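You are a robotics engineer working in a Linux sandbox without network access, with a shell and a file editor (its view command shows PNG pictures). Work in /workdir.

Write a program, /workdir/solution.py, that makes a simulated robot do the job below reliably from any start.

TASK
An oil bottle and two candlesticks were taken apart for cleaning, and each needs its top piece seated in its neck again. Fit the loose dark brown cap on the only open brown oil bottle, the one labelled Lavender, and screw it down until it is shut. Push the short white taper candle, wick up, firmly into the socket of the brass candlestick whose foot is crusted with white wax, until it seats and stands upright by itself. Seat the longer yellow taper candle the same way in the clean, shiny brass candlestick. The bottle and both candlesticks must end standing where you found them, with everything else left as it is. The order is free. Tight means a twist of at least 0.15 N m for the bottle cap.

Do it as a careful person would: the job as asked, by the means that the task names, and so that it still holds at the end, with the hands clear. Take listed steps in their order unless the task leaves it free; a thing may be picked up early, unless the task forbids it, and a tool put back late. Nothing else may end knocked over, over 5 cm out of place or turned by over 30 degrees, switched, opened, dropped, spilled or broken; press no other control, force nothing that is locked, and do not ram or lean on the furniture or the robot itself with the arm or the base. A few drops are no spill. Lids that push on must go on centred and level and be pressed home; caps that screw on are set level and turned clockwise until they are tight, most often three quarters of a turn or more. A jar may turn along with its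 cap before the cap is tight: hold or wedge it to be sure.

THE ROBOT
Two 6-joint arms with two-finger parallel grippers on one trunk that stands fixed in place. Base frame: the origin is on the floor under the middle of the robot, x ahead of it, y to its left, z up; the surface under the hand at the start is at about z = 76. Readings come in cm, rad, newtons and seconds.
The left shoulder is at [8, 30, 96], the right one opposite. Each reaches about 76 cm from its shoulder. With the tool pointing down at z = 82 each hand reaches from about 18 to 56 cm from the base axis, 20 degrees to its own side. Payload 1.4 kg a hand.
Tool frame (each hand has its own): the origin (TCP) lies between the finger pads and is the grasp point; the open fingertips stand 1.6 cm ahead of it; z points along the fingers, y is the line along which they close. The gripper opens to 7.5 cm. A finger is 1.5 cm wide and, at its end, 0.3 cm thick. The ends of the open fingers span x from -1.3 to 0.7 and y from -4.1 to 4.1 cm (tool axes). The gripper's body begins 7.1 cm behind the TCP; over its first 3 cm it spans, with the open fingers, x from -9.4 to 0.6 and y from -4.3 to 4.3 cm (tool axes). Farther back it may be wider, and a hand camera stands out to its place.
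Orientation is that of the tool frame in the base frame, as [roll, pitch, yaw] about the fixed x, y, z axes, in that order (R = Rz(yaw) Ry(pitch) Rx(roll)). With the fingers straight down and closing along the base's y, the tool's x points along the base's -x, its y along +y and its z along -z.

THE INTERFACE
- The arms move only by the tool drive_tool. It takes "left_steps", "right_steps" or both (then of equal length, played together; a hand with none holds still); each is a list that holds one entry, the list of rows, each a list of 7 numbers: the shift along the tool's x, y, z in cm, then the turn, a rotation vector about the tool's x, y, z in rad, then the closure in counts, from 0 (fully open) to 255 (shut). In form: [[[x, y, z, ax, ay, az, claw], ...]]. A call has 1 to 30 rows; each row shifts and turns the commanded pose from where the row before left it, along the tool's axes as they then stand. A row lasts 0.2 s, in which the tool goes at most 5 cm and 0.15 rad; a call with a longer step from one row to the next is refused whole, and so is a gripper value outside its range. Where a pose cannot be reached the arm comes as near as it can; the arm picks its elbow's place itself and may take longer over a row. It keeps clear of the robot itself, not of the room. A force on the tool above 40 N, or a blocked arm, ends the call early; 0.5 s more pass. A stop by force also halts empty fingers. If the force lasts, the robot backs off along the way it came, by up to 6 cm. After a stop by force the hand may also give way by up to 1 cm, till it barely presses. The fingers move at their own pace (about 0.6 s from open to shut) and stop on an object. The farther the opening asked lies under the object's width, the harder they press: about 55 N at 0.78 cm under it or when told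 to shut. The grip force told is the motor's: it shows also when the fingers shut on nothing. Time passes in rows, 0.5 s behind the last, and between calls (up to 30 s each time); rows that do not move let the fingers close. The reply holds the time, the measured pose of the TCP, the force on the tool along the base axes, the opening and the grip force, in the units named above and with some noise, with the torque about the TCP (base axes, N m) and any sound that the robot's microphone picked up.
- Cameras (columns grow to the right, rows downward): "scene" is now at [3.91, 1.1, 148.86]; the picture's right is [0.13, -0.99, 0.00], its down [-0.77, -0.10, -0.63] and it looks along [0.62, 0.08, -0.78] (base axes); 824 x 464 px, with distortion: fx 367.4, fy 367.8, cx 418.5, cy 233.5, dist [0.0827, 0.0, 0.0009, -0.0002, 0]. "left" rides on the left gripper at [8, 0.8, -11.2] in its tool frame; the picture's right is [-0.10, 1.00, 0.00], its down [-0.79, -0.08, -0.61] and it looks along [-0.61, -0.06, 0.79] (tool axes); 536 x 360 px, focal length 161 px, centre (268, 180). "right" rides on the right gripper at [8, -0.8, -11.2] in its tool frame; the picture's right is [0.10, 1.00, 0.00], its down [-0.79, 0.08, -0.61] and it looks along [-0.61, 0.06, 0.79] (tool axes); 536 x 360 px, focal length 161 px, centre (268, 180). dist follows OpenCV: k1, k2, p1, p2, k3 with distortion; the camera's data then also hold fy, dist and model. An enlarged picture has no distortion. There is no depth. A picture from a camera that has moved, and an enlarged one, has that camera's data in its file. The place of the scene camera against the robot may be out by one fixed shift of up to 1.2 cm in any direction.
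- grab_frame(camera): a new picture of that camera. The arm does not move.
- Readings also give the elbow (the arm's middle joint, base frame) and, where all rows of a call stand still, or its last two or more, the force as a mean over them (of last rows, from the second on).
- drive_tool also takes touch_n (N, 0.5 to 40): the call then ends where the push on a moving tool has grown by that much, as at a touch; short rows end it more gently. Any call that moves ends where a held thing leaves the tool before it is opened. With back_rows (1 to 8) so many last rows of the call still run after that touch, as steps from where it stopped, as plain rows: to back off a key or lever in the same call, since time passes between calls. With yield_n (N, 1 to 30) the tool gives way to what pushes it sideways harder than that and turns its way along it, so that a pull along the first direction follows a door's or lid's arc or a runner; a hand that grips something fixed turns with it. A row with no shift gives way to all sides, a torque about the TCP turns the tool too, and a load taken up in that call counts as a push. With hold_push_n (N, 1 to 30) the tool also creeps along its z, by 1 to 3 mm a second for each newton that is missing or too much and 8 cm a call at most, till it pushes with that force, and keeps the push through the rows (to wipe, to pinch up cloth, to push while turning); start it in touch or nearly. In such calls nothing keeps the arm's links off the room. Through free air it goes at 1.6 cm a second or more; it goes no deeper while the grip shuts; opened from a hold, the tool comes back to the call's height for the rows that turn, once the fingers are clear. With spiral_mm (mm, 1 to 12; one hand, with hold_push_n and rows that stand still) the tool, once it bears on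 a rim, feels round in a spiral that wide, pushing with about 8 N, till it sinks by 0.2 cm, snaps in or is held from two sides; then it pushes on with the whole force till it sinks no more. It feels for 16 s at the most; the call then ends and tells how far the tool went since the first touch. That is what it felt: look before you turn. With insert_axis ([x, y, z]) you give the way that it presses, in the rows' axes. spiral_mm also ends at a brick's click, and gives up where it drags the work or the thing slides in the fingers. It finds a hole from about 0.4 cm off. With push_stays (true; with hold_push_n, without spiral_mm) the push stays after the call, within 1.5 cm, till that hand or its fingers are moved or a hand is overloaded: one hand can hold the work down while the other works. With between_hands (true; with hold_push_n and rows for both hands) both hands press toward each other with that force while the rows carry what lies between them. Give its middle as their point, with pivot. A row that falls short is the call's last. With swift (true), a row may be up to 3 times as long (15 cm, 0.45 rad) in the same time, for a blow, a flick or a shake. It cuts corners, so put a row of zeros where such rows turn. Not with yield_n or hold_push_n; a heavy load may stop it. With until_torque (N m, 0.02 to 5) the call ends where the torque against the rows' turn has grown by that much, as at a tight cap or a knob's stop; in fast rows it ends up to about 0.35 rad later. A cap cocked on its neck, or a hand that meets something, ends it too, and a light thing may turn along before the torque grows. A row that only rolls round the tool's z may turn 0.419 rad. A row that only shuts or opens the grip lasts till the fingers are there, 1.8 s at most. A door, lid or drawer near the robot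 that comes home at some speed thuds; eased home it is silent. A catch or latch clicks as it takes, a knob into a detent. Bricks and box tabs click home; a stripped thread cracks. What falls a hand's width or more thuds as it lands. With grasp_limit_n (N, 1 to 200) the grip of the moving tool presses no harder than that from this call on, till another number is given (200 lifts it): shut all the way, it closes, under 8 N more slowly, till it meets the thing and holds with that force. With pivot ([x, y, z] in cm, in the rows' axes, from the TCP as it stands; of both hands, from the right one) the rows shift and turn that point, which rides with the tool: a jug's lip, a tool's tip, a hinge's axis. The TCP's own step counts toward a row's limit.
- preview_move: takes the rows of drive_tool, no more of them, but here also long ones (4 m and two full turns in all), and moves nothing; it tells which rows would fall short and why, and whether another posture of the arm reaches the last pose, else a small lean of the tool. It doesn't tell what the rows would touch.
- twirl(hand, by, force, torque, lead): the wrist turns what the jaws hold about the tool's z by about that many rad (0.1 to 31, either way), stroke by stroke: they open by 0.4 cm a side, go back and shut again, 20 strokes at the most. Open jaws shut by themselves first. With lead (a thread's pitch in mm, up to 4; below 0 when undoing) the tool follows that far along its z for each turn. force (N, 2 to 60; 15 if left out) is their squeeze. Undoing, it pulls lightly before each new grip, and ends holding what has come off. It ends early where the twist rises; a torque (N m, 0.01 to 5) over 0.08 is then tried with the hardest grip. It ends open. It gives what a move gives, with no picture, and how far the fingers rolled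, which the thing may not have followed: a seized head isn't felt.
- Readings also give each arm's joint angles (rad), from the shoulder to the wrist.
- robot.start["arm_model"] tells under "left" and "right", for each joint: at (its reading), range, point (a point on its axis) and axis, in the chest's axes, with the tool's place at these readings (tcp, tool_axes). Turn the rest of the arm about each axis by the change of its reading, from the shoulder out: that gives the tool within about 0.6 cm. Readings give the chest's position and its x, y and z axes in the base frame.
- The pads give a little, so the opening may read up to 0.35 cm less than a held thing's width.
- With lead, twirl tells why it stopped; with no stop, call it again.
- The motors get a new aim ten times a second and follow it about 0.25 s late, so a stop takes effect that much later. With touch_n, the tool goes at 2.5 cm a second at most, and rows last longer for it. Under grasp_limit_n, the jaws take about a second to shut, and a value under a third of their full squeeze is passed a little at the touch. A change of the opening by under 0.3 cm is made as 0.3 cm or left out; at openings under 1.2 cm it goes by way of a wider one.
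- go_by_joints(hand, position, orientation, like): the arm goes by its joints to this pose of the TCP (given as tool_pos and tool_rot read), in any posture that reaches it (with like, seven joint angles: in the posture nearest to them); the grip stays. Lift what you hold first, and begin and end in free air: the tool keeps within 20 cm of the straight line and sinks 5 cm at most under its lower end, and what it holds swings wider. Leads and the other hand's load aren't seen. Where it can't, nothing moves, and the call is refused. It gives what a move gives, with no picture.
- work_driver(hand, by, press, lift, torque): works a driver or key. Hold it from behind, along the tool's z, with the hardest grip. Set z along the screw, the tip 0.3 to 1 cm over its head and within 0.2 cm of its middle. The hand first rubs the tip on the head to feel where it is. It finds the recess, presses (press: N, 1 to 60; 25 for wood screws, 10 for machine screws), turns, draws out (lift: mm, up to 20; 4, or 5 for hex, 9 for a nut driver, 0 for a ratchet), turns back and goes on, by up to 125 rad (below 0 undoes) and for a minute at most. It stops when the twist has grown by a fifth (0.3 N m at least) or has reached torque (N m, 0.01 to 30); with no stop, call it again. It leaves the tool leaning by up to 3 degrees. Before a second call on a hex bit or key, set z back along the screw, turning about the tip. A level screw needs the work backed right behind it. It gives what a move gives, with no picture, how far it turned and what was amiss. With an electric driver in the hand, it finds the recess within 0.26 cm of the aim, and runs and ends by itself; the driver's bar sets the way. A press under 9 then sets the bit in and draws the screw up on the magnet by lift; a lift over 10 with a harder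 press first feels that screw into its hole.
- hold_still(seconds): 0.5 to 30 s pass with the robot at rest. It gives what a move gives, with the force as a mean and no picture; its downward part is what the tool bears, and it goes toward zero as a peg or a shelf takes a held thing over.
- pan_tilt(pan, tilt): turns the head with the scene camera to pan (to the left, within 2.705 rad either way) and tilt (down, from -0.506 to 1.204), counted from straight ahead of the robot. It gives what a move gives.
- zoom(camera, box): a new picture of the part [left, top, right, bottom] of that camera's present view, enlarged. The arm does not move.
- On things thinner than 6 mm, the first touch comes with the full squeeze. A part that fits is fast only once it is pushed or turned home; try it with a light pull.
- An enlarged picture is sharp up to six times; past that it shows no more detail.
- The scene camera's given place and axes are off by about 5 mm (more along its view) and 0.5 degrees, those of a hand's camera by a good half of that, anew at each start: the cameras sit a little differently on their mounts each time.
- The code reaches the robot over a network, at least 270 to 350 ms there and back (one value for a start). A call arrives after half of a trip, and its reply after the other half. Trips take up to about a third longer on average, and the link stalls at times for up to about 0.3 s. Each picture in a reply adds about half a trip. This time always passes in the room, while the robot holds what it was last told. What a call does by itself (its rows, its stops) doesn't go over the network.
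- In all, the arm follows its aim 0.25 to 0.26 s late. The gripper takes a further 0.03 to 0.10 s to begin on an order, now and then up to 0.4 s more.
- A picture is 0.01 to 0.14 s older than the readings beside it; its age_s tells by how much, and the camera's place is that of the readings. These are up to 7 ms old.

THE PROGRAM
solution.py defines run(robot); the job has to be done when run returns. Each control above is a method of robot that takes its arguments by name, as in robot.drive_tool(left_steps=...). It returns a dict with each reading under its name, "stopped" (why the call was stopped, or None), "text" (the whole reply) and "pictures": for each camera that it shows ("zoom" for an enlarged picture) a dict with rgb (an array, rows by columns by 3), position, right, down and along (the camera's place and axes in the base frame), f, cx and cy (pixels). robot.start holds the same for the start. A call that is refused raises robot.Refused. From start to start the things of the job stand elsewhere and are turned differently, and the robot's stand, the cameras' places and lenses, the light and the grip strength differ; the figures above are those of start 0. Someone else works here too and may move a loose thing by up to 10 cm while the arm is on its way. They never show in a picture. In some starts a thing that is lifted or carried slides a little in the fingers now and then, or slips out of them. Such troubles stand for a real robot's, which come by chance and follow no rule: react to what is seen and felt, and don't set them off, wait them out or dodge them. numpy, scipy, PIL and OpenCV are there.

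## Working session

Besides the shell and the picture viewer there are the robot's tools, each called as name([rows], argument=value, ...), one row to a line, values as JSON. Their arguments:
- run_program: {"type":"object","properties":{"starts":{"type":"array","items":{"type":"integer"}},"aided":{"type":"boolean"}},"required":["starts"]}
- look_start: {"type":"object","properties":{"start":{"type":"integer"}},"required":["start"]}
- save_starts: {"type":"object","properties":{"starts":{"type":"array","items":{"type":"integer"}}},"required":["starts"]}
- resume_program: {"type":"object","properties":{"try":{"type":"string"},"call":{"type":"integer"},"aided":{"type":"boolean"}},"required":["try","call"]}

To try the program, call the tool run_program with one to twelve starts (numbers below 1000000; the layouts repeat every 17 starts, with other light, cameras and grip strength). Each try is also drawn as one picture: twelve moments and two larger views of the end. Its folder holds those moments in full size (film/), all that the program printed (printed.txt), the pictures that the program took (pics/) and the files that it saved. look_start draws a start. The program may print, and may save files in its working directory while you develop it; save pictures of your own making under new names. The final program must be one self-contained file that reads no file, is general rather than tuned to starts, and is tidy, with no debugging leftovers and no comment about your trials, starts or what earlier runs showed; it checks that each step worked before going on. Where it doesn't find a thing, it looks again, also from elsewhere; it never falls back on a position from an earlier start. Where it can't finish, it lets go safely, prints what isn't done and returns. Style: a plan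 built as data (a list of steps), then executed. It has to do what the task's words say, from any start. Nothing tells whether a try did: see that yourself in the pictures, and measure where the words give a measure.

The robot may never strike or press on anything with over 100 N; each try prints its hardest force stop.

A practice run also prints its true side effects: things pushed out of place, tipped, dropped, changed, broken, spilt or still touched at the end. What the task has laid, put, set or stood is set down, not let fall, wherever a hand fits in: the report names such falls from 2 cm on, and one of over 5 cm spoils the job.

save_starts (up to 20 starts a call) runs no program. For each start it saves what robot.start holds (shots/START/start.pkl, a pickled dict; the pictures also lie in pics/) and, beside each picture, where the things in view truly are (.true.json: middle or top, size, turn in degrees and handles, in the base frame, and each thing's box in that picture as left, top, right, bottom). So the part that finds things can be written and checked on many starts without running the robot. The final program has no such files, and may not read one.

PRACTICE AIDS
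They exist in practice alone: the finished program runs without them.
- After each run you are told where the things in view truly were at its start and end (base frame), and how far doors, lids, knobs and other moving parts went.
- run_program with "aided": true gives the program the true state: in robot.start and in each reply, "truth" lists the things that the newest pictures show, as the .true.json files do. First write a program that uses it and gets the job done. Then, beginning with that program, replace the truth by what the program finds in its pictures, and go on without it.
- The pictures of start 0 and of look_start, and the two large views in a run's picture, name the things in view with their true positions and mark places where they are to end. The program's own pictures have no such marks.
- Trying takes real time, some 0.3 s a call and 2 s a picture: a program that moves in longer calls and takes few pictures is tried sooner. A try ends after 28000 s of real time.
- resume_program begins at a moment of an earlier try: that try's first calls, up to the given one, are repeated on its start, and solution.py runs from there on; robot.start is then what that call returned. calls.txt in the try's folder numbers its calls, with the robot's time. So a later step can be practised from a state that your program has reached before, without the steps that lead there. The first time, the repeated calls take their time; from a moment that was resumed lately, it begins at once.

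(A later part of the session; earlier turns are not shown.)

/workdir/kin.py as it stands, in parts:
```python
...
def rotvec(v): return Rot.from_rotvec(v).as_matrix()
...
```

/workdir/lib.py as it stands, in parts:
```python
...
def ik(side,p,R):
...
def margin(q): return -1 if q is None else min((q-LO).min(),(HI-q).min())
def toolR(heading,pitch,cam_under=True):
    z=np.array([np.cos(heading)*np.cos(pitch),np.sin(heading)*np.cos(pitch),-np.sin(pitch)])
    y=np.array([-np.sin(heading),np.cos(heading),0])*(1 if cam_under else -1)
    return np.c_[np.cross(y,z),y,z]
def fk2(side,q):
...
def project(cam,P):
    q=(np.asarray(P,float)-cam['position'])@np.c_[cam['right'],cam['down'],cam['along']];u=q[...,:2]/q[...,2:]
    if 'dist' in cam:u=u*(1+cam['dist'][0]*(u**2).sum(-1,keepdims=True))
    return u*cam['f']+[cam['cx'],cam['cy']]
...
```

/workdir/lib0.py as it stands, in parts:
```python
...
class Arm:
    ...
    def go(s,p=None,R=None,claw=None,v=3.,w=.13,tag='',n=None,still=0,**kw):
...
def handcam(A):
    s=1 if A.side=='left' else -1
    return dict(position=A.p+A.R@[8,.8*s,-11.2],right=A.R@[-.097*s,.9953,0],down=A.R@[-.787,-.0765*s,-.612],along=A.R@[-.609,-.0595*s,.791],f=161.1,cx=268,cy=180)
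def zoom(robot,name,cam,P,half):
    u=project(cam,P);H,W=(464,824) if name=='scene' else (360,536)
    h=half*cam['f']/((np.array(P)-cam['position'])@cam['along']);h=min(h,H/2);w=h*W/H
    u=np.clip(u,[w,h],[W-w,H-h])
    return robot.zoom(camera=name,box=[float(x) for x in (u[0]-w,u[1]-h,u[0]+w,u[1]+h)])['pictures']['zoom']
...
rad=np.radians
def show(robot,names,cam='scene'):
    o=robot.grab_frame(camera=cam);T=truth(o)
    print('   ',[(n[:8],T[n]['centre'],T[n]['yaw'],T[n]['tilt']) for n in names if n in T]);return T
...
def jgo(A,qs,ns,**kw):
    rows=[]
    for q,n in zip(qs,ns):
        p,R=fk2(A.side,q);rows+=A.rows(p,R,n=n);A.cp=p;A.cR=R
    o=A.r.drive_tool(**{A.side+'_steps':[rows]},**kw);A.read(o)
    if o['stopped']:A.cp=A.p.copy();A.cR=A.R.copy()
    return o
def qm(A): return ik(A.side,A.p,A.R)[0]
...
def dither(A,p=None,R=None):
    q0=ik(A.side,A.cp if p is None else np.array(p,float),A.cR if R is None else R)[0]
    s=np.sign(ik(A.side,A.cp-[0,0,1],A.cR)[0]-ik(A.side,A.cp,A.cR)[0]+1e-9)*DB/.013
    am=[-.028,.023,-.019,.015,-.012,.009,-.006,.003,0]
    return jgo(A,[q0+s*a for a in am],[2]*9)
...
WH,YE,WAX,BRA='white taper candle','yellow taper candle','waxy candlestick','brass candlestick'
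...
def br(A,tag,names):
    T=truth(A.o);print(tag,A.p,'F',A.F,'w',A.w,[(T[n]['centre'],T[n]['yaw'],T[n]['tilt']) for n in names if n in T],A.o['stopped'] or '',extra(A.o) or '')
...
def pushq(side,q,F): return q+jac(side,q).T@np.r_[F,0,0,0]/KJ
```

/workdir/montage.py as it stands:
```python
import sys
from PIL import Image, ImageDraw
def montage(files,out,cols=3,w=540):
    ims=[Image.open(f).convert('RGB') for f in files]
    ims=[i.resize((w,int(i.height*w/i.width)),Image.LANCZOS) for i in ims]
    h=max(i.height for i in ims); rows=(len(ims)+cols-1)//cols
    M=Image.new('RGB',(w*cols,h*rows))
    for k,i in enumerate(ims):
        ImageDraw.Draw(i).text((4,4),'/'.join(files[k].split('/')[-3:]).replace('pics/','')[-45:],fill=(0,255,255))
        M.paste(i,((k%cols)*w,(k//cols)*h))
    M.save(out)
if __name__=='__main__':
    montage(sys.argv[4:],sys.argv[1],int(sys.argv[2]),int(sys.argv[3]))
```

resume_program(try="011_start0", call=31, aided=true)

```text
start 0: the program ran to its end; ended at 118 s after 26 calls; force stops 0; side effects: left candlestick was pushed out of place; white taper is still touched; picture: runs/012_start0/film.png
truly, at the start (base frame, cm): lavender oil bottle middle [42.3, 12.9, 80.0], turned 140.0 degrees; white taper candle middle [40.7, 35.0, 77.0], turned -90.0 degrees; waxy candlestick socket top [56.0, 27.0, 89.6], turned -89.0 degrees; yellow taper candle middle [38.5, -16.0, 77.0], turned -90.0 degrees; brass candlestick socket top [56.0, -8.0, 89.6], turned -97.0 degrees; bottle cap middle [39.0, 18.0, 77.1], turned -90.0 degrees; waxy candlestick middle [56.0, 27.0, 83.9], turned -90.0 degrees; trust card middle [62.0, -32.6, 76.9], its own corners [[54.8, -27.9, 76.8], [55.0, -37.5, 76.8], [69.2, -37.3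, 76.9], [69.0, -27.6, 76.9]], 100% lying open; moss card middle [62.0, -32.5, 76.8], its own corners [[54.8, -27.8, 76.8], [55.0, -37.5, 76.8], [69.2, -37.2, 76.8], [69.0, -27.5, 76.8]], 100% lying open; frost card middle [62.0, -32.5, 76.3], its own corners [[54.8, -27.7, 76.2], [55.0, -37.4, 76.2], [69.2, -37.2, 76.2], [69.0, -27.5, 76.2]], 100% lying open; brass candlestick middle [56.0, -8.0, 83.9], turned -90.0 degrees; marbled listen card middle [62.5, -46.5, 76.1], its own corners [[54.9, -42.4, 76.0], [55.9, -52.1, 76.0], [70.1, -50.6, 76.0], [69.1, -40.9, 76.0]], 100% lying open; shelter card middle [61.4, 51.1, 76.2], its own corners [[54.0, 55.5, 76.1], [54.6, 45.8, 76.1], [68.8, 46.7, 76.1], [68.2, 56.4, 76.1]], 100% lying open; purple stone middle [62.5, 51.0, 77.0], turned 145.0 degrees; marbled begin card middle [61.4, 5.9, 76.1], its own corners [[55.5, 12.1, 76.0], [53.4, 2.6, 76.0], [67.3, -0.4, 76.0], [69.3, 9.1, 76.1]], 100% lying open; marbled breathe card middle [64.4, 7.3, 76.0], its own corners [[56.7, 11.1, 76.0], [58.1, 1.5, 76.0], [72.1, 3.5, 76.0], [70.7, 13.1, 76.0]], 100% lying open
truly, at the end (base frame, cm): lavender oil bottle middle [42.3, 12.9, 80.0], turned 140.0 degrees; white taper candle middle [62.1, 26.9, 93.9], turned 81.0 degrees; waxy candlestick socket top [62.2, 27.3, 89.6], turned -101.0 degrees; yellow taper candle middle [38.5, -16.0, 77.0], turned -90.0 degrees; brass candlestick socket top [56.0, -8.0, 89.6], turned -97.0 degrees; waxy candlestick middle [62.2, 27.3, 83.9], turned -102.0 degrees; bottle cap middle [80.0, 31.4, 83.5], turned -70.0 degrees; bottle cap middle [82.2, 25.0, 83.5], turned -56.0 degrees; hive card middle [74.6, 18.1, 76.8], its own corners [[66.4, 20.7, 77.1], [69.2, 11.5, 76.3], [82.8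, 15.6, 76.4], [80.0, 24.8, 77.1]], 100% lying open; jasper chip middle [76.6, 29.7, 76.3], turned -70.0 degrees; mint oil bottle middle [80.0, 31.4, 80.0], turned -70.0 degrees; green stone middle [77.7, 24.6, 76.4], turned -52.0 degrees; summit card middle [75.9, 17.3, 76.6], its own corners [[69.9, 23.5, 77.2], [72.3, 9.5, 76.1], [81.9, 11.2, 76.1], [79.4, 25.2, 77.1]], 100% lying open; trust card middle [62.0, -32.6, 76.9], its own corners [[54.8, -27.9, 76.8], [55.0, -37.5, 76.8], [69.2, -37.3, 76.9], [69.0, -27.6, 76.9]], 100% lying open; rosemary oil bottle middle [82.2, 25.0, 80.0], turned -56.0 degrees; morning card middle [77.0, 15.1, 76.1], its own corners [[69.1, 18.6, 76.0], [70.9, 9.0, 76.1], [84.8, 11.6, 76.0], [83.1, 21.1, 76.0]], 100% lying open
truly, parts that move: lighter trigger slides from 0 (shut) to 9 (open) mm: -0 at the start, -0 to -0 on the way, -0 at the end
([62.1, 26.9, 93.9], 80.0, 6), ([62.2, 27.2, 83.9], -103.0, 0)]  ['stops so far: 1']
   up [61.44 27.05 93.38] F [ 4.9 -0.6 26. ] w 1.87 [([62.1, 26.9, 93.9], 80.0, 6), ([62.2, 27.2, 83.9], -103.0, 0)]  ['stops so far: 1']
   up [61.43 27.08 93.43] F [ 5.6  0.  21.5] w 1.87 [([62.1, 26.9, 93.9], 81.0, 6), ([62.2, 27.2, 83.9], -103.0, 0)]  ['stops so far: 1']
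   up [61.39 27.2  93.48] F [ 8.6  0.6 15.7] w 1.87 [([62.1, 26.9, 93.9], 81.0, 6), ([62.2, 27.3, 83.9], -102.0, 0)]  ['stops so far: 1']
```

```bash
cd /workdir && cat runs/012_start0/printed.txt | cut -c1-300
```

```text
    [('white ta', [56.1, 26.8, 93.9], 68.0, 2), ('waxy can', [56.0, 27.0, 83.9], -90.0, 0)]
push 12 [57.38 26.75 94.32] F [-3.8  1.  10.1] w 1.8 [([58.1, 26.5, 93.9], 68.0, 5), ([58.3, 26.6, 83.9], -92.0, 0)]  
    t 68.5 [-0.93 -8.69 -0.71]
   after [57.38 26.75 94.32] F [-3.9  0.6  9.9] w 1.8 [([58.1, 26.5, 93.9], 68.0, 5), ([58.4, 26.6, 83.9], -92.0, 0)]  
   up [57.4  26.73 94.35] F [-4.   1.   6.2] w 1.8 [([58.1, 26.5, 93.9], 68.0, 5), ([58.4, 26.6, 83.9], -92.0, 0)]  
   up [57.49 26.74 94.41] F [-1.7  0.5  3.8] w 1.8 [([58.2, 26.5, 93.9], 68.0, 4), ([58.4, 26.6, 83.9], -92.0, 0)]  
   up [57.52 26.73 94.46] F [0.7 0.3 1.9] w 1.8 [([58.2, 26.5, 93.9], 68.0, 4), ([58.4, 26.6, 83.9], -92.0, 0)]  
push 16 [58.34 26.49 94.03] F [-4.5  0.5 13.5] w 1.79 [([59.1, 26.2, 93.9], 73.0, 6), ([59.3, 26.4, 83.9], -94.0, 0)]  
    t 79.3 [ -1.95 -15.25  -1.36]
   after [58.35 26.49 94.02] F [-3.6  0.6 13.7] w 1.79 [([59.1, 26.2, 93.9], 73.0, 6), ([59.3, 26.4, 83.9], -94.0, 0)]  
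   up [58.36 26.49 93.99] F [-4.1  0.6  8.4] w 1.79 [([59.1, 26.2, 93.9], 73.0, 6), ([59.3, 26.4, 83.9], -94.0, 0)]  
   up [58.46 26.46 94.07] F [-3.2  0.6  9.1] w 1.79 [([59.2, 26.2, 93.9], 73.0, 5), ([59.3, 26.4, 83.9], -94.0, 0)]  
   up [58.52 26.44 94.16] F [0.1 0.8 6. ] w 1.79 [([59.2, 26.2, 93.9], 73.0, 5), ([59.3, 26.4, 83.9], -94.0, 0)]  
push 20 [58.74 26.2  94.41] F [-0.8 -1.   2.3] w 1.79 [([59.4, 25.9, 94.1], 78.0, 7), ([59.7, 26.3, 84.1], -96.0, 2)] stopped in row 20 (left hand): the arm was blocked; the commanded pose is now the measured one ['stops so far: 1', 'stopped in row 20 (left hand): the arm was blocked; the commanded 
    t 90.6 [ -4.16 -24.32  -1.54]
   after [58.79 26.32 94.41] F [-2.1 -0.3  0.2] w 1.79 [([59.4, 26.0, 94.1], 78.0, 7), ([59.7, 26.4, 84.0], -95.0, 1)]  ['stops so far: 1']
   up [58.91 26.4  94.45] F [ 0.5  0.1 -1.7] w 1.79 [([59.5, 26.0, 94.0], 79.0, 6), ([59.7, 26.5, 84.0], -94.0, 1)]  ['stops so far: 1']
   up [58.84 26.45 94.48] F [ 0.7  0.2 -3. ] w 1.79 [([59.4, 26.1, 94.0], 79.0, 6), ([59.6, 26.6, 84.0], -93.0, 1)]  ['stops so far: 1']
   up [58.71 26.44 94.6 ] F [ 1.9 -0.2 -3.5] w 1.79 [([59.3, 26.2, 94.1], 79.0, 6), ([59.4, 26.7, 84.1], -91.0, 2)]  ['stops so far: 1']
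push 25 [59.79 26.19 94.06] F [-5.9 -0.8 10.4] w 1.81 [([60.3, 25.7, 94.1], 80.0, 9), ([60.6, 26.5, 84.1], -96.0, 3)]  ['stops so far: 1']
    t 101.5 [ -5.2  -33.07  -2.08]
   after [59.8  26.2  94.06] F [-5.1 -0.2 10.6] w 1.81 [([60.4, 25.7, 94.1], 80.0, 9), ([60.6, 26.5, 84.1], -96.0, 3)]  ['stops so far: 1']
   up [59.89 26.21 94.09] F [-3.2 -0.3  6.3] w 1.81 [([60.4, 25.8, 94.1], 81.0, 9), ([60.7, 26.5, 84.1], -96.0, 3)]  ['stops so far: 1']
   up [59.94 26.22 94.12] F [-2.1  0.1  5. ] w 1.81 [([60.5, 25.8, 94.1], 81.0, 8), ([60.7, 26.6, 84.1], -96.0, 3)]  ['stops so far: 1']
   up [59.99 26.25 94.15] F [-0.9  0.3  3.1] w 1.81 [([60.5, 25.9, 94.1], 80.0, 8), ([60.7, 26.6, 84.1], -96.0, 2)]  ['stops so far: 1']
push 30 [61.35 27.02 92.83] F [ 0.5  0.6 29.7] w 1.88 [([62.0, 26.9, 93.9], 80.0, 6), ([62.2, 27.2, 83.9], -102.0, 0)]  ['stops so far: 1']
    t 112.3 [ -5.52 -34.06  -0.22]
   after [61.42 27.1  92.85] F [ 0.9 -0.1 29. ] w 1.88 [([62.1, 26.9, 93.9], 80.0, 6), ([62.2, 27.2, 83.9], -103.0, 0)]  ['stops so far: 1']
   up [61.44 27.05 93.38] F [ 4.9 -0.6 26. ] w 1.87 [([62.1, 26.9, 93.9], 80.0, 6), ([62.2, 27.2, 83.9], -103.0, 0)]  ['stops so far: 1']
   up [61.43 27.08 93.43] F [ 5.6  0.  21.5] w 1.87 [([62.1, 26.9, 93.9], 81.0, 6), ([62.2, 27.2, 83.9], -103.0, 0)]  ['stops so far: 1']
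   up [61.39 27.2  93.48] F [ 8.6  0.6 15.7] w 1.87 [([62.1, 26.9, 93.9], 81.0, 6), ([62.2, 27.3, 83.9], -102.0, 0)]  ['stops so far: 1']
                                                                                                                                                                                                                                                                                                            
```

View /workdir/runs/012_start0/film.png

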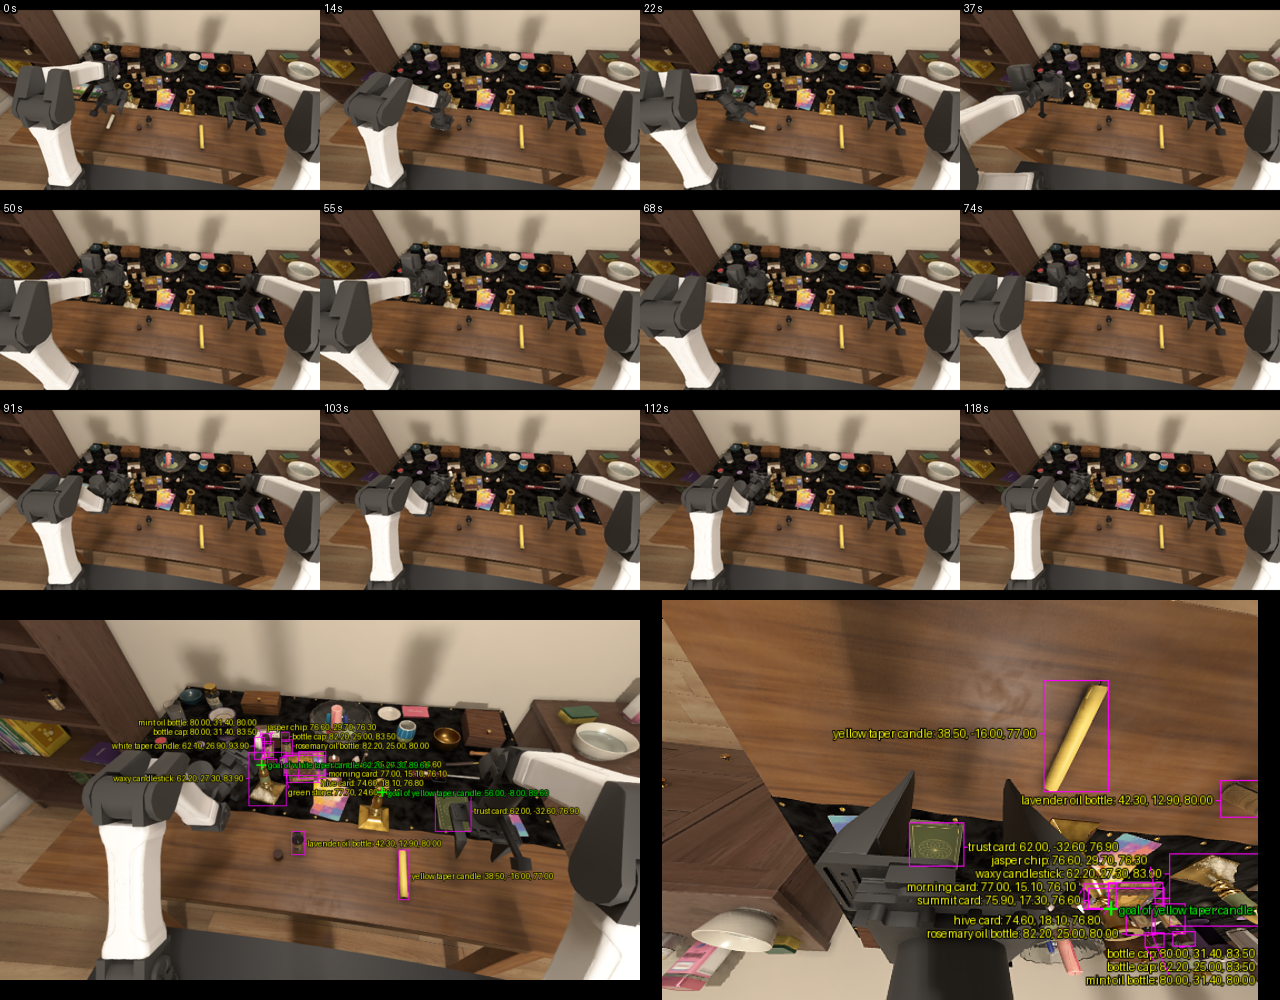

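```bash
cd /workdir && cat kin.py lib0.py > lib.py && python3 - <<'EOF'
from lib import *
for P in ([56,27,96.5],[66,17,96.5],[66,27,96.5]):
  for pit in (30,40,45,50,55,60,65):
    h=np.arctan2(P[1]-30,P[0]-6)
    q,D=ik('left',np.array(P,float),toolR(h,rad(pit)))
    if q is None: print(P,pit,'no',D);continue
    q2=pushq('left',q,[0,0,-25]);p2,R2=fk2('left',q2)
    print(P,pit,q,'D %.1f'%D,'25N ->',q2-q,p2-P,margin(q2))
EOF
```

```text
[56, 27, 96.5] 30 [ 0.06  0.23  0.    1.96 -0.1   1.57  0.  ] D 33.7 25N -> [ 0.    0.15  0.    0.13  0.47 -0.   -0.  ] [-15.43   0.93 -15.78] 0.9613597009436754
[56, 27, 96.5] 40 [0.06 0.31 0.   1.74 0.22 1.57 0.  ] D 37.8 25N -> [ 0.    0.15  0.    0.13  0.39 -0.   -0.  ] [-13.76   0.83 -13.55] 0.9220739009967194
[56, 27, 96.5] 45 [ 0.06  0.36  0.    1.62  0.38  1.57 -0.  ] D 39.9 25N -> [ 0.    0.15  0.    0.12  0.35 -0.   -0.  ] [-12.63   0.76 -12.53] 0.8063597897460086
[56, 27, 96.5] 50 [0.06 0.42 0.   1.48 0.54 1.57 0.  ] D 42.0 25N -> [ 0.    0.15  0.    0.12  0.3  -0.   -0.  ] [-11.34   0.68 -11.61] 0.6928018500096573
[56, 27, 96.5] 55 [ 0.06  0.5   0.    1.33  0.7   1.57 -0.  ] D 44.2 25N -> [ 0.    0.15  0.    0.11  0.26 -0.   -0.  ] [ -9.91   0.59 -10.79] 0.5788208873926783
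[56, 27, 96.5] 60 [0.06 0.59 0.   1.16 0.87 1.57 0.  ] D 46.3 25N -> [ 0.    0.15  0.    0.1   0.21 -0.   -0.  ] [ -8.36   0.5  -10.1 ] 0.46050741649829585
[56, 27, 96.5] 65 [0.06 0.7  0.   0.96 1.05 1.57 0.  ] D 48.3 25N -> [ 0.    0.15  0.    0.1   0.15 -0.   -0.  ] [-6.7   0.4  -9.53] 0.33043309719657965
[66, 17, 96.5] 30 [0.21 0.65 0.   1.35 0.1  1.57 0.  ] D 43.9 25N -> [ 0.    0.19  0.    0.14  0.47 -0.   -0.  ] [-15.46   3.35 -19.44] 0.9737113282657481
[66, 17, 96.5] 40 [0.21 0.78 0.   1.01 0.48 1.57 0.  ] D 47.9 25N -> [ 0.    0.19  0.    0.13  0.39 -0.   -0.  ] [-13.46   2.92 -17.17] 0.66597610404419
[66, 17, 96.5] 45 [ 0.21  0.89  0.    0.75  0.71  1.57 -0.  ] D 49.9 25N -> [ 0.    0.19  0.    0.12  0.35 -0.   -0.  ] [-12.06   2.61 -16.11] 0.48054726500871836
[66, 17, 96.5] 50 no 52.04147306417967
[66, 17, 96.5] 55 no 54.170210478479326
[66, 17, 96.5] 60 no 56.29887778970103
[66, 17, 96.5] 65 no 58.41216552868616
[66, 27, 96.5] 30 [0.05 0.6  0.   1.44 0.06 1.57 0.  ] D 42.7 25N -> [ 0.    0.18  0.    0.14  0.47 -0.   -0.  ] [-15.78   0.79 -18.96] 1.0
[66, 27, 96.5] 40 [ 0.05  0.71  0.    1.13  0.43  1.57 -0.  ] D 46.7 25N -> [ 0.    0.18  0.    0.13  0.39 -0.   -0.  ] [-13.82   0.69 -16.71] 0.7141115637622701
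[66, 27, 96.5] 45 [ 0.05  0.81  0.    0.91  0.64  1.57 -0.  ] D 48.7 25N -> [ 0.    0.18  0.    0.12  0.35 -0.   -0.  ] [-12.47   0.62 -15.67] 0.5506497291022293
[66, 27, 96.5] 50 [ 0.05  0.96  0.    0.59  0.9   1.57 -0.  ] D 50.8 25N -> [ 0.    0.18  0.    0.11  0.3  -0.   -0.  ] [-10.79   0.54 -14.66] 0.33696163759250775
[66, 27, 96.5] 55 no 52.97698465068059
[66, 27, 96.5] 60 no 55.1045857955668
[66, 27, 96.5] 65 no 57.21512329482295
```

```bash
cd /workdir && cat > e.py <<'EOF'
def run(robot):
    L=Arm(robot,'left');L.claw=255;N=[WH,WAX];L.log=lambda *a:None
    T=show(robot,N,'left')
    # commanded pose is unknown: estimate from the reading
    L.cp=L.p-[0,0,1.0]
    L.go(claw=60);br(L,'open',N)
    c=np.array(T[WH]['centre']);h=np.arctan2(c[1]-30,c[0]-6);G=toolR(h,rad(62))
    L.go(L.cp+[-.5,0,2.5]);L.go(R=G);br(L,'pitched',N)
    p=np.array([c[0],c[1],96.3])
    for k in range(3):
        dither(L);e=p-L.p;er=Rot.from_matrix(G@L.R.T).as_rotvec();print(e,er);L.go(L.cp+e,rotvec(er)@L.cR)
    dither(L);br(L,'at',N);zoom(robot,'scene',robot.grab_frame(camera='scene')['pictures']['scene'],c,9)
    L.go(claw=255,grasp_limit_n=200);br(L,'grip',N)
    q=ik('left',L.cp,L.cR)[0];z=L.p[2];qa=qm(L)
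    for F in (6,10,14,18,22,26,30):
        o=jgo(L,[pushq('left',q,[0,0,-F])]*2,[4+F//3,3]);br(L,'push %d'%F,N);print('      err',L.p-L.cp,Rot.from_matrix(L.R.T@L.cR).magnitude(),qm(L)-qa)
        if o['stopped']:q=qm(L)
        jgo(L,[q],[4+F//3]);
        for P in (4,):
            jgo(L,[pushq('left',q,[0,0,P])],[5]);br(L,'  pull %d'%P,N)
        jgo(L,[q],[8])
    print(' '*2000)
EOF
cat kin.py lib0.py e.py > solution.py
```

```text
(no output)
```

resume_program(try="011_start0", call=31, aided=true)

```text
start 0: the program ran to its end; ended at 169 s after 42 calls; force stops 0; side effects: white taper is still touched; picture: runs/013_start0/film.png
truly, at the start (base frame, cm): lavender oil bottle middle [42.3, 12.9, 80.0], turned 140.0 degrees; white taper candle middle [40.7, 35.0, 77.0], turned -90.0 degrees; waxy candlestick socket top [56.0, 27.0, 89.6], turned -89.0 degrees; yellow taper candle middle [38.5, -16.0, 77.0], turned -90.0 degrees; brass candlestick socket top [56.0, -8.0, 89.6], turned -97.0 degrees; bottle cap middle [39.0, 18.0, 77.1], turned -90.0 degrees; waxy candlestick middle [56.0, 27.0, 83.9], turned -90.0 degrees; trust card middle [62.0, -32.6, 76.9], its own corners [[54.8, -27.9, 76.8], [55.0, -37.5, 76.8], [69.2, -37.3, 76.9], [69.0, -27.6, 76.9]], 100% lying open; moss card middle [62.0, -32.5, 76.8], its own corners [[54.8, -27.8, 76.8], [55.0, -37.5, 76.8], [69.2, -37.2, 76.8], [69.0, -27.5, 76.8]], 100% lying open; frost card middle [62.0, -32.5, 76.3], its own corners [[54.8, -27.7, 76.2], [55.0, -37.4, 76.2], [69.2, -37.2, 76.2], [69.0, -27.5, 76.2]], 100% lying open; brass candlestick middle [56.0, -8.0, 83.9], turned -90.0 degrees; marbled listen card middle [62.5, -46.5, 76.1], its own corners [[54.9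, -42.4, 76.0], [55.9, -52.1, 76.0], [70.1, -50.6, 76.0], [69.1, -40.9, 76.0]], 100% lying open; shelter card middle [61.4, 51.1, 76.2], its own corners [[54.0, 55.5, 76.1], [54.6, 45.8, 76.1], [68.8, 46.7, 76.1], [68.2, 56.4, 76.1]], 100% lying open; purple stone middle [62.5, 51.0, 77.0], turned 145.0 degrees; marbled begin card middle [61.4, 5.9, 76.1], its own corners [[55.5, 12.1, 76.0], [53.4, 2.6, 76.0], [67.3, -0.4, 76.0], [69.3, 9.1, 76.1]], 100% lying open; marbled breathe card middle [64.4, 7.3, 76.0], its own corners [[56.7, 11.1, 76.0], [58.1, 1.5, 76.0], [72.1, 3.5, 76.0], [70.7, 13.1, 76.0]], 100% lying open
truly, at the end (base frame, cm): lavender oil bottle middle [42.3, 12.9, 80.0], turned 140.0 degrees; white taper candle middle [56.0, 26.9, 94.2], turned 69.0 degrees; waxy candlestick socket top [56.0, 27.0, 89.6], turned -88.0 degrees; yellow taper candle middle [38.5, -16.0, 77.0], turned -90.0 degrees; brass candlestick socket top [56.0, -8.0, 89.6], turned -97.0 degrees; waxy candlestick middle [56.0, 27.0, 83.9], turned -90.0 degrees; trust card middle [62.0, -32.6, 76.9], its own corners [[54.8, -27.9, 76.8], [55.0, -37.5, 76.8], [69.2, -37.3, 76.9], [69.0, -27.6, 76.9]], 100% lying open; moss card middle [62.0, -32.5, 76.8], its own corners [[54.8, -27.8, 76.8], [55.0, -37.5, 76.8], [69.2, -37.2, 76.8], [69.0, -27.5, 76.8]], 100% lying open; bottle cap middle [39.0, 18.0, 77.1], turned -90.0 degrees; bottle cap middle [80.0, 31.4, 83.5], turned -70.0 degrees; hive card middle [74.6, 18.1, 76.8], its own corners [[66.4, 20.7, 77.1], [69.2, 11.5, 76.3], [82.8, 15.6, 76.4], [80.0, 24.8, 77.1]], 100% lying open; brass candlestick middle [56.0, -8.0, 83.9], turned -90.0 degrees; jasper chip middle [76.6, 29.7, 76.3], turned -70.0 degrees; bottle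 cap middle [82.2, 25.0, 83.5], turned -56.0 degrees; marbled breathe card middle [64.4, 7.3, 76.0], its own corners [[56.7, 11.1, 76.0], [58.1, 1.5, 76.0], [72.1, 3.5, 76.0], [70.7, 13.1, 76.0]], 100% lying open; summit card middle [75.9, 17.3, 76.6], its own corners [[69.9, 23.5, 77.2], [72.3, 9.5, 76.1], [81.9, 11.2, 76.1], [79.4, 25.2, 77.1]], 100% lying open
-0.    0.    0.    0.03  0.    0.    0.  ]
  pull 4 [56.19 26.76 96.89] F [ 0.2  1.  -1.6] w 1.74 [([56.0, 26.9, 94.5], 69.0, 1), ([56.0, 27.0, 83.9], -90.0, 0)]  
push 30 [55.49 26.89 94.85] F [-1.4 -0.6 25. ] w 1.74 [([55.9, 26.9, 93.8], 69.0, 1), ([56.0, 27.0, 83.9], -90.0, 0)]  
      err [ 9.23 -0.62 10.1 ] 0.48410861812319345 [-0.    0.01  0.    0.03 -0.    0.    0.  ]
  pull 4 [56.16 26.79 96.86] F [-3.  -0.2 -3. ] w 1.74 [([56.0, 26.9, 94.5], 69.0, 1), ([56.0, 27.0, 83.9], -90.0, 0)]
```

```bash
cd /workdir && cat runs/013_start0/printed.txt | cut -c1-260
```

```text
    [('white ta', [56.1, 26.8, 93.9], 68.0, 2), ('waxy can', [56.0, 27.0, 83.9], -90.0, 0)]
open [55.55 27.01 94.64] F [-1.3  0.8  2.6] w 5.69 [([56.0, 27.0, 93.8], 68.0, 0), ([56.0, 27.0, 83.9], -90.0, 0)]  
pitched [54.91 27.1  96.79] F [-10.5   1.4  -3.9] w 5.69 [([56.0, 27.0, 93.8], 68.0, 0), ([56.0, 27.0, 83.9], -90.0, 0)]  
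[ 1.1  -0.15 -0.1 ] [-0.   -0.01 -0.  ]
[0.01 0.06 0.36] [ 0. -0.  0.]
[ 0.   -0.03 -0.22] [-0.  0. -0.]
at [56.06 26.77 96.17] F [-0.3  0.  -0.8] w 5.69 [([56.0, 27.0, 93.8], 68.0, 0), ([56.0, 27.0, 83.9], -90.0, 0)]  
grip [56.1  26.76 96.2 ] F [ 5.4 -0.6  2.2] w 1.75 [([56.0, 26.9, 93.9], 68.0, 2), ([56.0, 27.0, 83.9], -90.0, 0)]  
push 6 [56.06 26.77 96.06] F [0.4 0.  5.4] w 1.75 [([56.0, 26.9, 93.9], 68.0, 2), ([56.0, 27.0, 83.9], -90.0, 0)]  
      err [ 1.59 -0.23  2.67] 0.086615611302606 [ 0.  0.  0. -0.  0.  0.  0.]
  pull 4 [56.19 26.82 96.7 ] F [-1.3 -0.2 -2.1] w 1.75 [([56.0, 26.9, 94.3], 69.0, 2), ([56.0, 27.0, 83.9], -90.0, 0)]  
push 10 [55.98 26.83 95.99] F [ 1.3 -0.6  9.5] w 1.74 [([56.0, 26.9, 93.9], 69.0, 1), ([56.0, 27.0, 83.9], -90.0, 0)]  
      err [ 2.73 -0.25  4.33] 0.15721469790201076 [-0.    0.    0.    0.01 -0.    0.    0.  ]
  pull 4 [56.2  26.79 96.88] F [-4.5  0.7 -3.2] w 1.74 [([56.1, 26.9, 94.5], 69.0, 1), ([56.0, 27.0, 83.9], -90.0, 0)]  
push 14 [55.91 26.81 95.85] F [ 3.4  0.3 13.7] w 1.74 [([56.0, 26.9, 93.9], 69.0, 1), ([56.0, 27.0, 83.9], -90.0, 0)]  
      err [ 3.96 -0.35  5.81] 0.2257741670164577 [-0.   -0.    0.    0.01 -0.    0.    0.  ]
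  pull 4 [56.19 26.79 97.04] F [-2.8  1.5 -2.5] w 1.74 [([56.0, 26.9, 94.7], 69.0, 1), ([56.0, 27.0, 83.9], -90.0, 0)]  
push 18 [55.78 26.85 95.75] F [ 2.3 -0.2 16.9] w 1.74 [([56.0, 26.9, 93.8], 69.0, 1), ([56.0, 27.0, 83.9], -90.0, 0)]  
      err [ 5.18 -0.39  7.21] 0.29038930155461185 [-0.    0.    0.    0.01  0.    0.    0.  ]
  pull 4 [56.19 26.8  96.77] F [ 0.6  0.8 -1.1] w 1.74 [([56.1, 26.9, 94.4], 69.0, 1), ([56.0, 27.0, 83.9], -90.0, 0)]  
push 22 [55.7  26.81 95.59] F [-0.9 -0.2 17.7] w 1.74 [([56.0, 26.9, 93.8], 69.0, 1), ([56.0, 27.0, 83.9], -90.0, 0)]  
      err [ 6.51 -0.52  8.44] 0.3589438513933235 [0.   0.   0.   0.02 0.   0.   0.  ]
  pull 4 [56.18 26.76 96.99] F [-7.6 -0.1 -4.3] w 1.74 [([56.0, 26.9, 94.7], 69.0, 1), ([56.0, 27.0, 83.9], -90.0, 0)]  
push 26 [55.55 26.87 95.38] F [ 2.   0.2 23.5] w 1.74 [([55.9, 26.9, 93.8], 69.0, 1), ([56.0, 27.0, 83.9], -90.0, 0)]  
      err [ 7.81 -0.55  9.49] 0.42351890862554686 [-0.    0.    0.    0.03  0.    0.    0.  ]
  pull 4 [56.19 26.76 96.89] F [ 0.2  1.  -1.6] w 1.74 [([56.0, 26.9, 94.5], 69.0, 1), ([56.0, 27.0, 83.9], -90.0, 0)]  
push 30 [55.49 26.89 94.85] F [-1.4 -0.6 25. ] w 1.74 [([55.9, 26.9, 93.8], 69.0, 1), ([56.0, 27.0, 83.9], -90.0, 0)]  
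      err [ 9.23 -0.62 10.1 ] 0.48410861812319345 [-0.    0.01  0.    0.03 -0.    0.    0.  ]
  pull 4 [56.16 26.79 96.86] F [-3.  -0.2 -3. ] w 1.74 [([56.0, 26.9, 94.5], 69.0, 1), ([56.0, 27.0, 83.9], -90.0, 0)]  
                                                                                                                                                                                                                                                                    
```

```bash
cd /workdir
cat > e.py <<'EOF'
def run(robot):
    L=Arm(robot,'left');L.claw=255;N=[WH,WAX];L.log=lambda *a:None
    T=show(robot,N,'left');print(T[WH])
    L.cp=L.p.copy()
    L.go(L.cp+[0,0,.8]);br(L,'up',N)
    L.go(claw=100);br(L,'open',N);T=show(robot,N,'left');print(T[WH])
    sc=robot.grab_frame(camera='scene')['pictures']['scene']
    L.go(L.cp+[-9,0,6]);c=np.array(T[WH]['centre'])
    zoom(robot,'scene',sc,c-[0,0,1],6);zoom(robot,'left',handcam(L),c,7)
    print(' '*2000)
EOF
cat kin.py lib0.py e.py > solution.py
```

```text
(no output)
```

resume_program(try="013_start0", call=73, aided=true)

```text
start 0: the program ran to its end; ended at 177 s after 8 calls; force stops 0; side effects: none; picture: runs/014_start0/film.png
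truly, at the start (base frame, cm): lavender oil bottle middle [42.3, 12.9, 80.0], turned 140.0 degrees; white taper candle middle [40.7, 35.0, 77.0], turned -90.0 degrees; waxy candlestick socket top [56.0, 27.0, 89.6], turned -89.0 degrees; yellow taper candle middle [38.5, -16.0, 77.0], turned -90.0 degrees; brass candlestick socket top [56.0, -8.0, 89.6], turned -97.0 degrees; bottle cap middle [39.0, 18.0, 77.1], turned -90.0 degrees; waxy candlestick middle [56.0, 27.0, 83.9], turned -90.0 degrees; trust card middle [62.0, -32.6, 76.9], its own corners [[54.8, -27.9, 76.8], [55.0, -37.5, 76.8], [69.2, -37.3, 76.9], [69.0, -27.6, 76.9]], 100% lying open; moss card middle [62.0, -32.5, 76.8], its own corners [[54.8, -27.8, 76.8], [55.0, -37.5, 76.8], [69.2, -37.2, 76.8], [69.0, -27.5, 76.8]], 100% lying open; frost card middle [62.0, -32.5, 76.3], its own corners [[54.8, -27.7, 76.2], [55.0, -37.4, 76.2], [69.2, -37.2, 76.2], [69.0, -27.5, 76.2]], 100% lying open; brass candlestick middle [56.0, -8.0, 83.9], turned -90.0 degrees; marbled listen card middle [62.5, -46.5, 76.1], its own corners [[54.9, -42.4, 76.0], [55.9, -52.1, 76.0], [70.1, -50.6, 76.0], [69.1, -40.9, 76.0]], 100% lying open; shelter card middle [61.4, 51.1, 76.2], its own corners [[54.0, 55.5, 76.1], [54.6, 45.8, 76.1], [68.8, 46.7, 76.1], [68.2, 56.4, 76.1]], 100% lying open; purple stone middle [62.5, 51.0, 77.0], turned 145.0 degrees; marbled begin card middle [61.4, 5.9, 76.1], its own corners [[55.5, 12.1, 76.0], [53.4, 2.6, 76.0], [67.3, -0.4, 76.0], [69.3, 9.1, 76.1]], 100% lying open; marbled breathe card middle [64.4, 7.3, 76.0], its own corners [[56.7, 11.1, 76.0], [58.1, 1.5, 76.0], [72.1, 3.5, 76.0], [70.7, 13.1, 76.0]], 100% lying open
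truly, at the end (base frame, cm): lavender oil bottle middle [42.3, 12.9, 80.0], turned 140.0 degrees; white taper candle middle [56.0, 27.0, 93.8], turned 70.0 degrees; waxy candlestick socket top [56.0, 27.0, 89.6], turned -88.0 degrees; yellow taper candle middle [38.5, -16.0, 77.0], turned -90.0 degrees; brass candlestick socket top [56.0, -8.0, 89.6], turned -97.0 degrees; waxy candlestick middle [56.0, 27.0, 83.9], turned -90.0 degrees; trust card middle [62.0, -32.6, 76.9], its own corners [[54.8, -27.9, 76.8], [55.0, -37.5, 76.8], [69.2, -37.3, 76.9], [69.0, -27.6, 76.9]], 100% lying open; moss card middle [62.0, -32.5, 76.8], its own corners [[54.8, -27.8, 76.8], [55.0, -37.5, 76.8], [69.2, -37.2, 76.8], [69.0, -27.5, 76.8]], 100% lying open; bottle cap middle [39.0, 18.0, 77.1], turned -90.0 degrees; brass candlestick middle [56.0, -8.0, 83.9], turned -90.0 degrees; marbled listen card middle [62.5, -46.5, 76.1], its own corners [[54.9, -42.4, 76.0], [55.9, -52.1, 76.0], [70.1, -50.6, 76.0], [69.1, -40.9, 76.0]], 100% lying open; marbled begin card middle [61.4, 5.9, 76.1], its own corners [[55.5, 12.1, 76.0], [53.4, 2.6, 76.0], [67.3, -0.4, 76.0], [69.3, 9.1, 76.1]], 100% lying open; lighter trigger middle [75.4, -28.4, 76.9], slid to -0.0 (shut 0.0, open 0.9); marbled breathe card middle [64.4, 7.3, 76.0], its own corners [[56.7, 11.1, 76.0], [58.1, 1.5, 76.0], [72.1, 3.5, 76.0], [70.7, 13.1, 76.0]], 100% lying open; bottle cap middle [80.0, 31.4, 83.5], turned -70.0 degrees; purple stone middle [62.5, 51.0, 77.0], turned 145.0 degrees
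truly, parts that move: lighter trigger slides from 0 (shut) to 9 (open) mm: -0 at the start, -0 to -0 on the way, -0 at the end
ilt': 1, 'foot_top_z': [90.2, 98.7]}
up [56.03 26.85 97.43] F [-5.6  0.8 -2.7] w 1.74 [([55.9, 26.9, 95.2], 69.0, 1), ([56.0, 27.0, 83.9], -90.0, 0)]  
open [56.03 26.85 97.45] F [-0.4 -0.8 -0.2] w 4.54 [([56.0, 27.0, 93.8], 70.0, 0), ([56.0, 27.0, 83.9], -90.0, 0)]  
    [('white ta', [56.0, 27.0, 93.8], 70.0, 0), ('waxy can', [56.0, 27.0, 83.9], -90.0, 0)]
{'name': 'white taper candle', 'centre': [56.0, 27.0, 93.8], 'size': [2.1, 2.0, 8.5], 'yaw': 70.0, 'tilt': 0, 'foot_top_z': [89.6, 98.1]}
```

```bash
cd /workdir && cat runs/014_start0/printed.txt | cut -c1-260; ls runs/014_start0/pics | tail; tail -3 runs/013_start0/calls.txt
```

```text
    [('white ta', [55.9, 26.9, 94.4], 69.0, 1), ('waxy can', [56.0, 27.0, 83.9], -90.0, 0)]
{'name': 'white taper candle', 'centre': [55.9, 26.9, 94.4], 'size': [2.1, 2.0, 8.5], 'yaw': 69.0, 'tilt': 1, 'foot_top_z': [90.2, 98.7]}
up [56.03 26.85 97.43] F [-5.6  0.8 -2.7] w 1.74 [([55.9, 26.9, 95.2], 69.0, 1), ([56.0, 27.0, 83.9], -90.0, 0)]  
open [56.03 26.85 97.45] F [-0.4 -0.8 -0.2] w 4.54 [([56.0, 27.0, 93.8], 70.0, 0), ([56.0, 27.0, 83.9], -90.0, 0)]  
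    [('white ta', [56.0, 27.0, 93.8], 70.0, 0), ('waxy can', [56.0, 27.0, 83.9], -90.0, 0)]
{'name': 'white taper candle', 'centre': [56.0, 27.0, 93.8], 'size': [2.1, 2.0, 8.5], 'yaw': 70.0, 'tilt': 0, 'foot_top_z': [89.6, 98.1]}
                                                                                                                                                                                                                                                                    
100_left.json
100_left.png
103_left.json
103_left.png
105_scene.json
105_scene.png
107_zoom.json
107_zoom.png
108_zoom.json
108_zoom.png
71 163.9 s drive_tool
72 165.9 s drive_tool
73 168.5 s drive_tool
```

```bash
cd /workdir
cat > camerr.py <<'EOF'
from lib import *
import sys
def ortho(cam,x0=20,x1=95,y0=-55,y1=55,res=.125):
    X,Y=np.meshgrid(np.arange(x1,x0,-res),np.arange(y1,y0,-res),indexing='ij');P=np.stack([X,Y,np.full_like(X,76.1)],-1)
    u=project(cam,P).astype('f4');d=(P-cam['position'])@np.array(cam['along']);u[d<1]=-9
    return cv2.remap(cam['rgb'],u[...,0]-.5,u[...,1]-.5,cv2.INTER_CUBIC),P
sift=cv2.SIFT_create(contrastThreshold=.01)
for s in range(17):
    st=pickle.load(open(f'shots/{s}/start.pkl','rb'));pics=st['pictures']
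    A,P=ortho(pics['scene']);ka,da=sift.detectAndCompute(A,None)
    for side in ('left','right'):
        cam=pics[side];B,_=ortho(cam);Bb=cv2.GaussianBlur(B,(0,0),.8);kb,db=sift.detectAndCompute(Bb,None)
        m=cv2.BFMatcher().knnMatch(db,da,k=3);pa=[];pb=[]
        for mm in m:
            for x in mm[:1]:
                a=np.array(ka[x.trainIdx].pt);b=np.array(kb[x.queryIdx].pt)
                if np.linalg.norm(a-b)<50 and x.distance<.9*mm[1].distance:pa.append(a);pb.append(b)
        f=lambda p:np.c_[95-np.array(p)[:,1]*.125,55-np.array(p)[:,0]*.125,np.full(len(p),76.1)]
        if len(pa)<6:print(s,side,'few');continue
        W=f(pa);u=project(cam,f(pb));K=np.array([[cam['f'],0,cam['cx']],[0,cam['f'],cam['cy']],[0,0,1]])
        R0=np.c_[cam['right'],cam['down'],cam['along']]
        ok,rv,tv,inl=cv2.solvePnPRansac(W,u,K,None,reprojectionError=1.5,iterationsCount=2000)
        if not ok:print(s,side,'fail');continue
        R=cv2.Rodrigues(rv)[0].T;p=-R@tv.ravel()
        dR=R@R0.T;tcp=np.array(st[side+'_tool_pos']);t2=p+dR@(tcp-cam['position'])
        print(s,side,len(inl),'rot',np.degrees(Rot.from_matrix(dR).as_rotvec()),'cam',p-cam['position'],'tcp',t2-tcp)
        if s==0 and side=='left':cv2.imwrite('view/ortho.png',np.vstack([A,B])[...,::-1])
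EOF
python3 camerr.py
```

```text
0 left fail
0 right 7 rot [-0.9   0.41  0.55] cam [ 1.04  0.73 -0.1 ] tcp [ 0.95  0.63 -0.17]
1 left 5 rot [10.   86.01  4.6 ] cam [59.07 -6.69 15.41] tcp [40.41 -4.65 17.87]
1 right fail
2 left fail
2 right 7 rot [-15.56 104.47   7.8 ] cam [71.03 13.13  5.37] tcp [50.47  9.57 12.06]
3 left 6 rot [10.05 45.02 -2.94] cam [28.11 -5.61 10.25] tcp [17.87 -3.48  7.86]
3 right 8 rot [-1.22 -1.91  0.22] cam [ 0.24 -0.72  0.98] tcp [ 0.61 -0.93  1.24]
4 left 8 rot [ 4.15 51.81  7.03] cam [28.33 -0.96 15.89] tcp [16.45  0.25 13.99]
4 right 20 rot [-1.71 -0.11  1.11] cam [ 0.22 -1.82  1.6 ] tcp [ 0.22 -1.99  1.59]
5 left 11 rot [95.42 87.56  1.16] cam [ 75.54 -80.34   3.68] tcp [ 63.09 -66.96  17.46]
5 right fail
6 left 7 rot [97.11 88.9   0.1 ] cam [ 79.55 -86.08   5.08] tcp [ 67.16 -72.56  19.22]
6 right 9 rot [-86.98 103.91   3.96] cam [86.74 78.27  1.79] tcp [72.39 65.71 16.21]
7 left fail
7 right 14 rot [-91.26  86.37   2.32] cam [88.86 89.42 18.89] tcp [76.12 75.62 31.41]
8 left 6 rot [-0.09 63.07  0.96] cam [33.65  0.59 10.09] tcp [19.33  0.59  9.12]
8 right 9 rot [-7.15 67.06  2.62] cam [36.82  3.71  8.28] tcp [21.58  2.1   7.7 ]
9 left 6 rot [ 1.95  2.74 -0.81] cam [0.27 2.49 4.31] tcp [-0.28  2.77  3.92]
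9 right 13 rot [-7.42  3.15 -4.73] cam [-1.23  4.73  9.28] tcp [-1.88  2.62  8.88]
10 left 8 rot [11.86 81.76  0.83] cam [47.29 -5.78  6.5 ] tcp [29.48 -3.21  8.34]
10 right 6 rot [-7.72 71.22 -1.92] cam [39.44  5.65  8.49] tcp [23.39  3.91  8.52]
11 left fail
11 right 7 rot [-88.51  32.     4.2 ] cam [24.73 74.18 30.59] tcp [20.11 60.33 38.74]
12 left 7 rot [ 5.35 76.33 -2.13] cam [43.06 -1.64  9.26] tcp [26.05 -0.43 10.04]
12 right 8 rot [-95.55  83.12   3.93] cam [64.67 79.22  5.27] tcp [53.05 65.25 18.15]
13 left fail
13 right 8 rot [-4.02 74.57 -0.43] cam [43.66  1.52 10.47] tcp [26.92  0.62 10.83]
14 left fail
14 right 14 rot [-92.07 100.25   0.61] cam [90.86 80.24  1.39] tcp [76.83 67.27 16.11]
15 left 5 rot [10.96 81.51 -1.24] cam [45.03 -5.14  3.39] tcp [27.12 -2.71  4.98]
15 right fail
16 left fail
16 right 12 rot [-5.67 -0.59 -1.76] cam [-4.51  2.44  4.1 ] tcp [-4.4   1.08  4.18]
```

```bash
cd /workdir && ls runs/003_start0/pics | grep png | tr '\n' ' '; python3 montage.py view/m.png 2 800 runs/003_start0/pics/053_*.png runs/003_start0/pics/061_*.png runs/003_start0/pics/064_*.png start0/pics/000_left.png
```

```text
000_left.png 000_right.png 000_scene.png 050_scene.png 051_zoom.png 053_zoom.png 057_zoom.png 060_zoom.png 061_zoom.png 063_zoom.png 064_zoom.png 
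```

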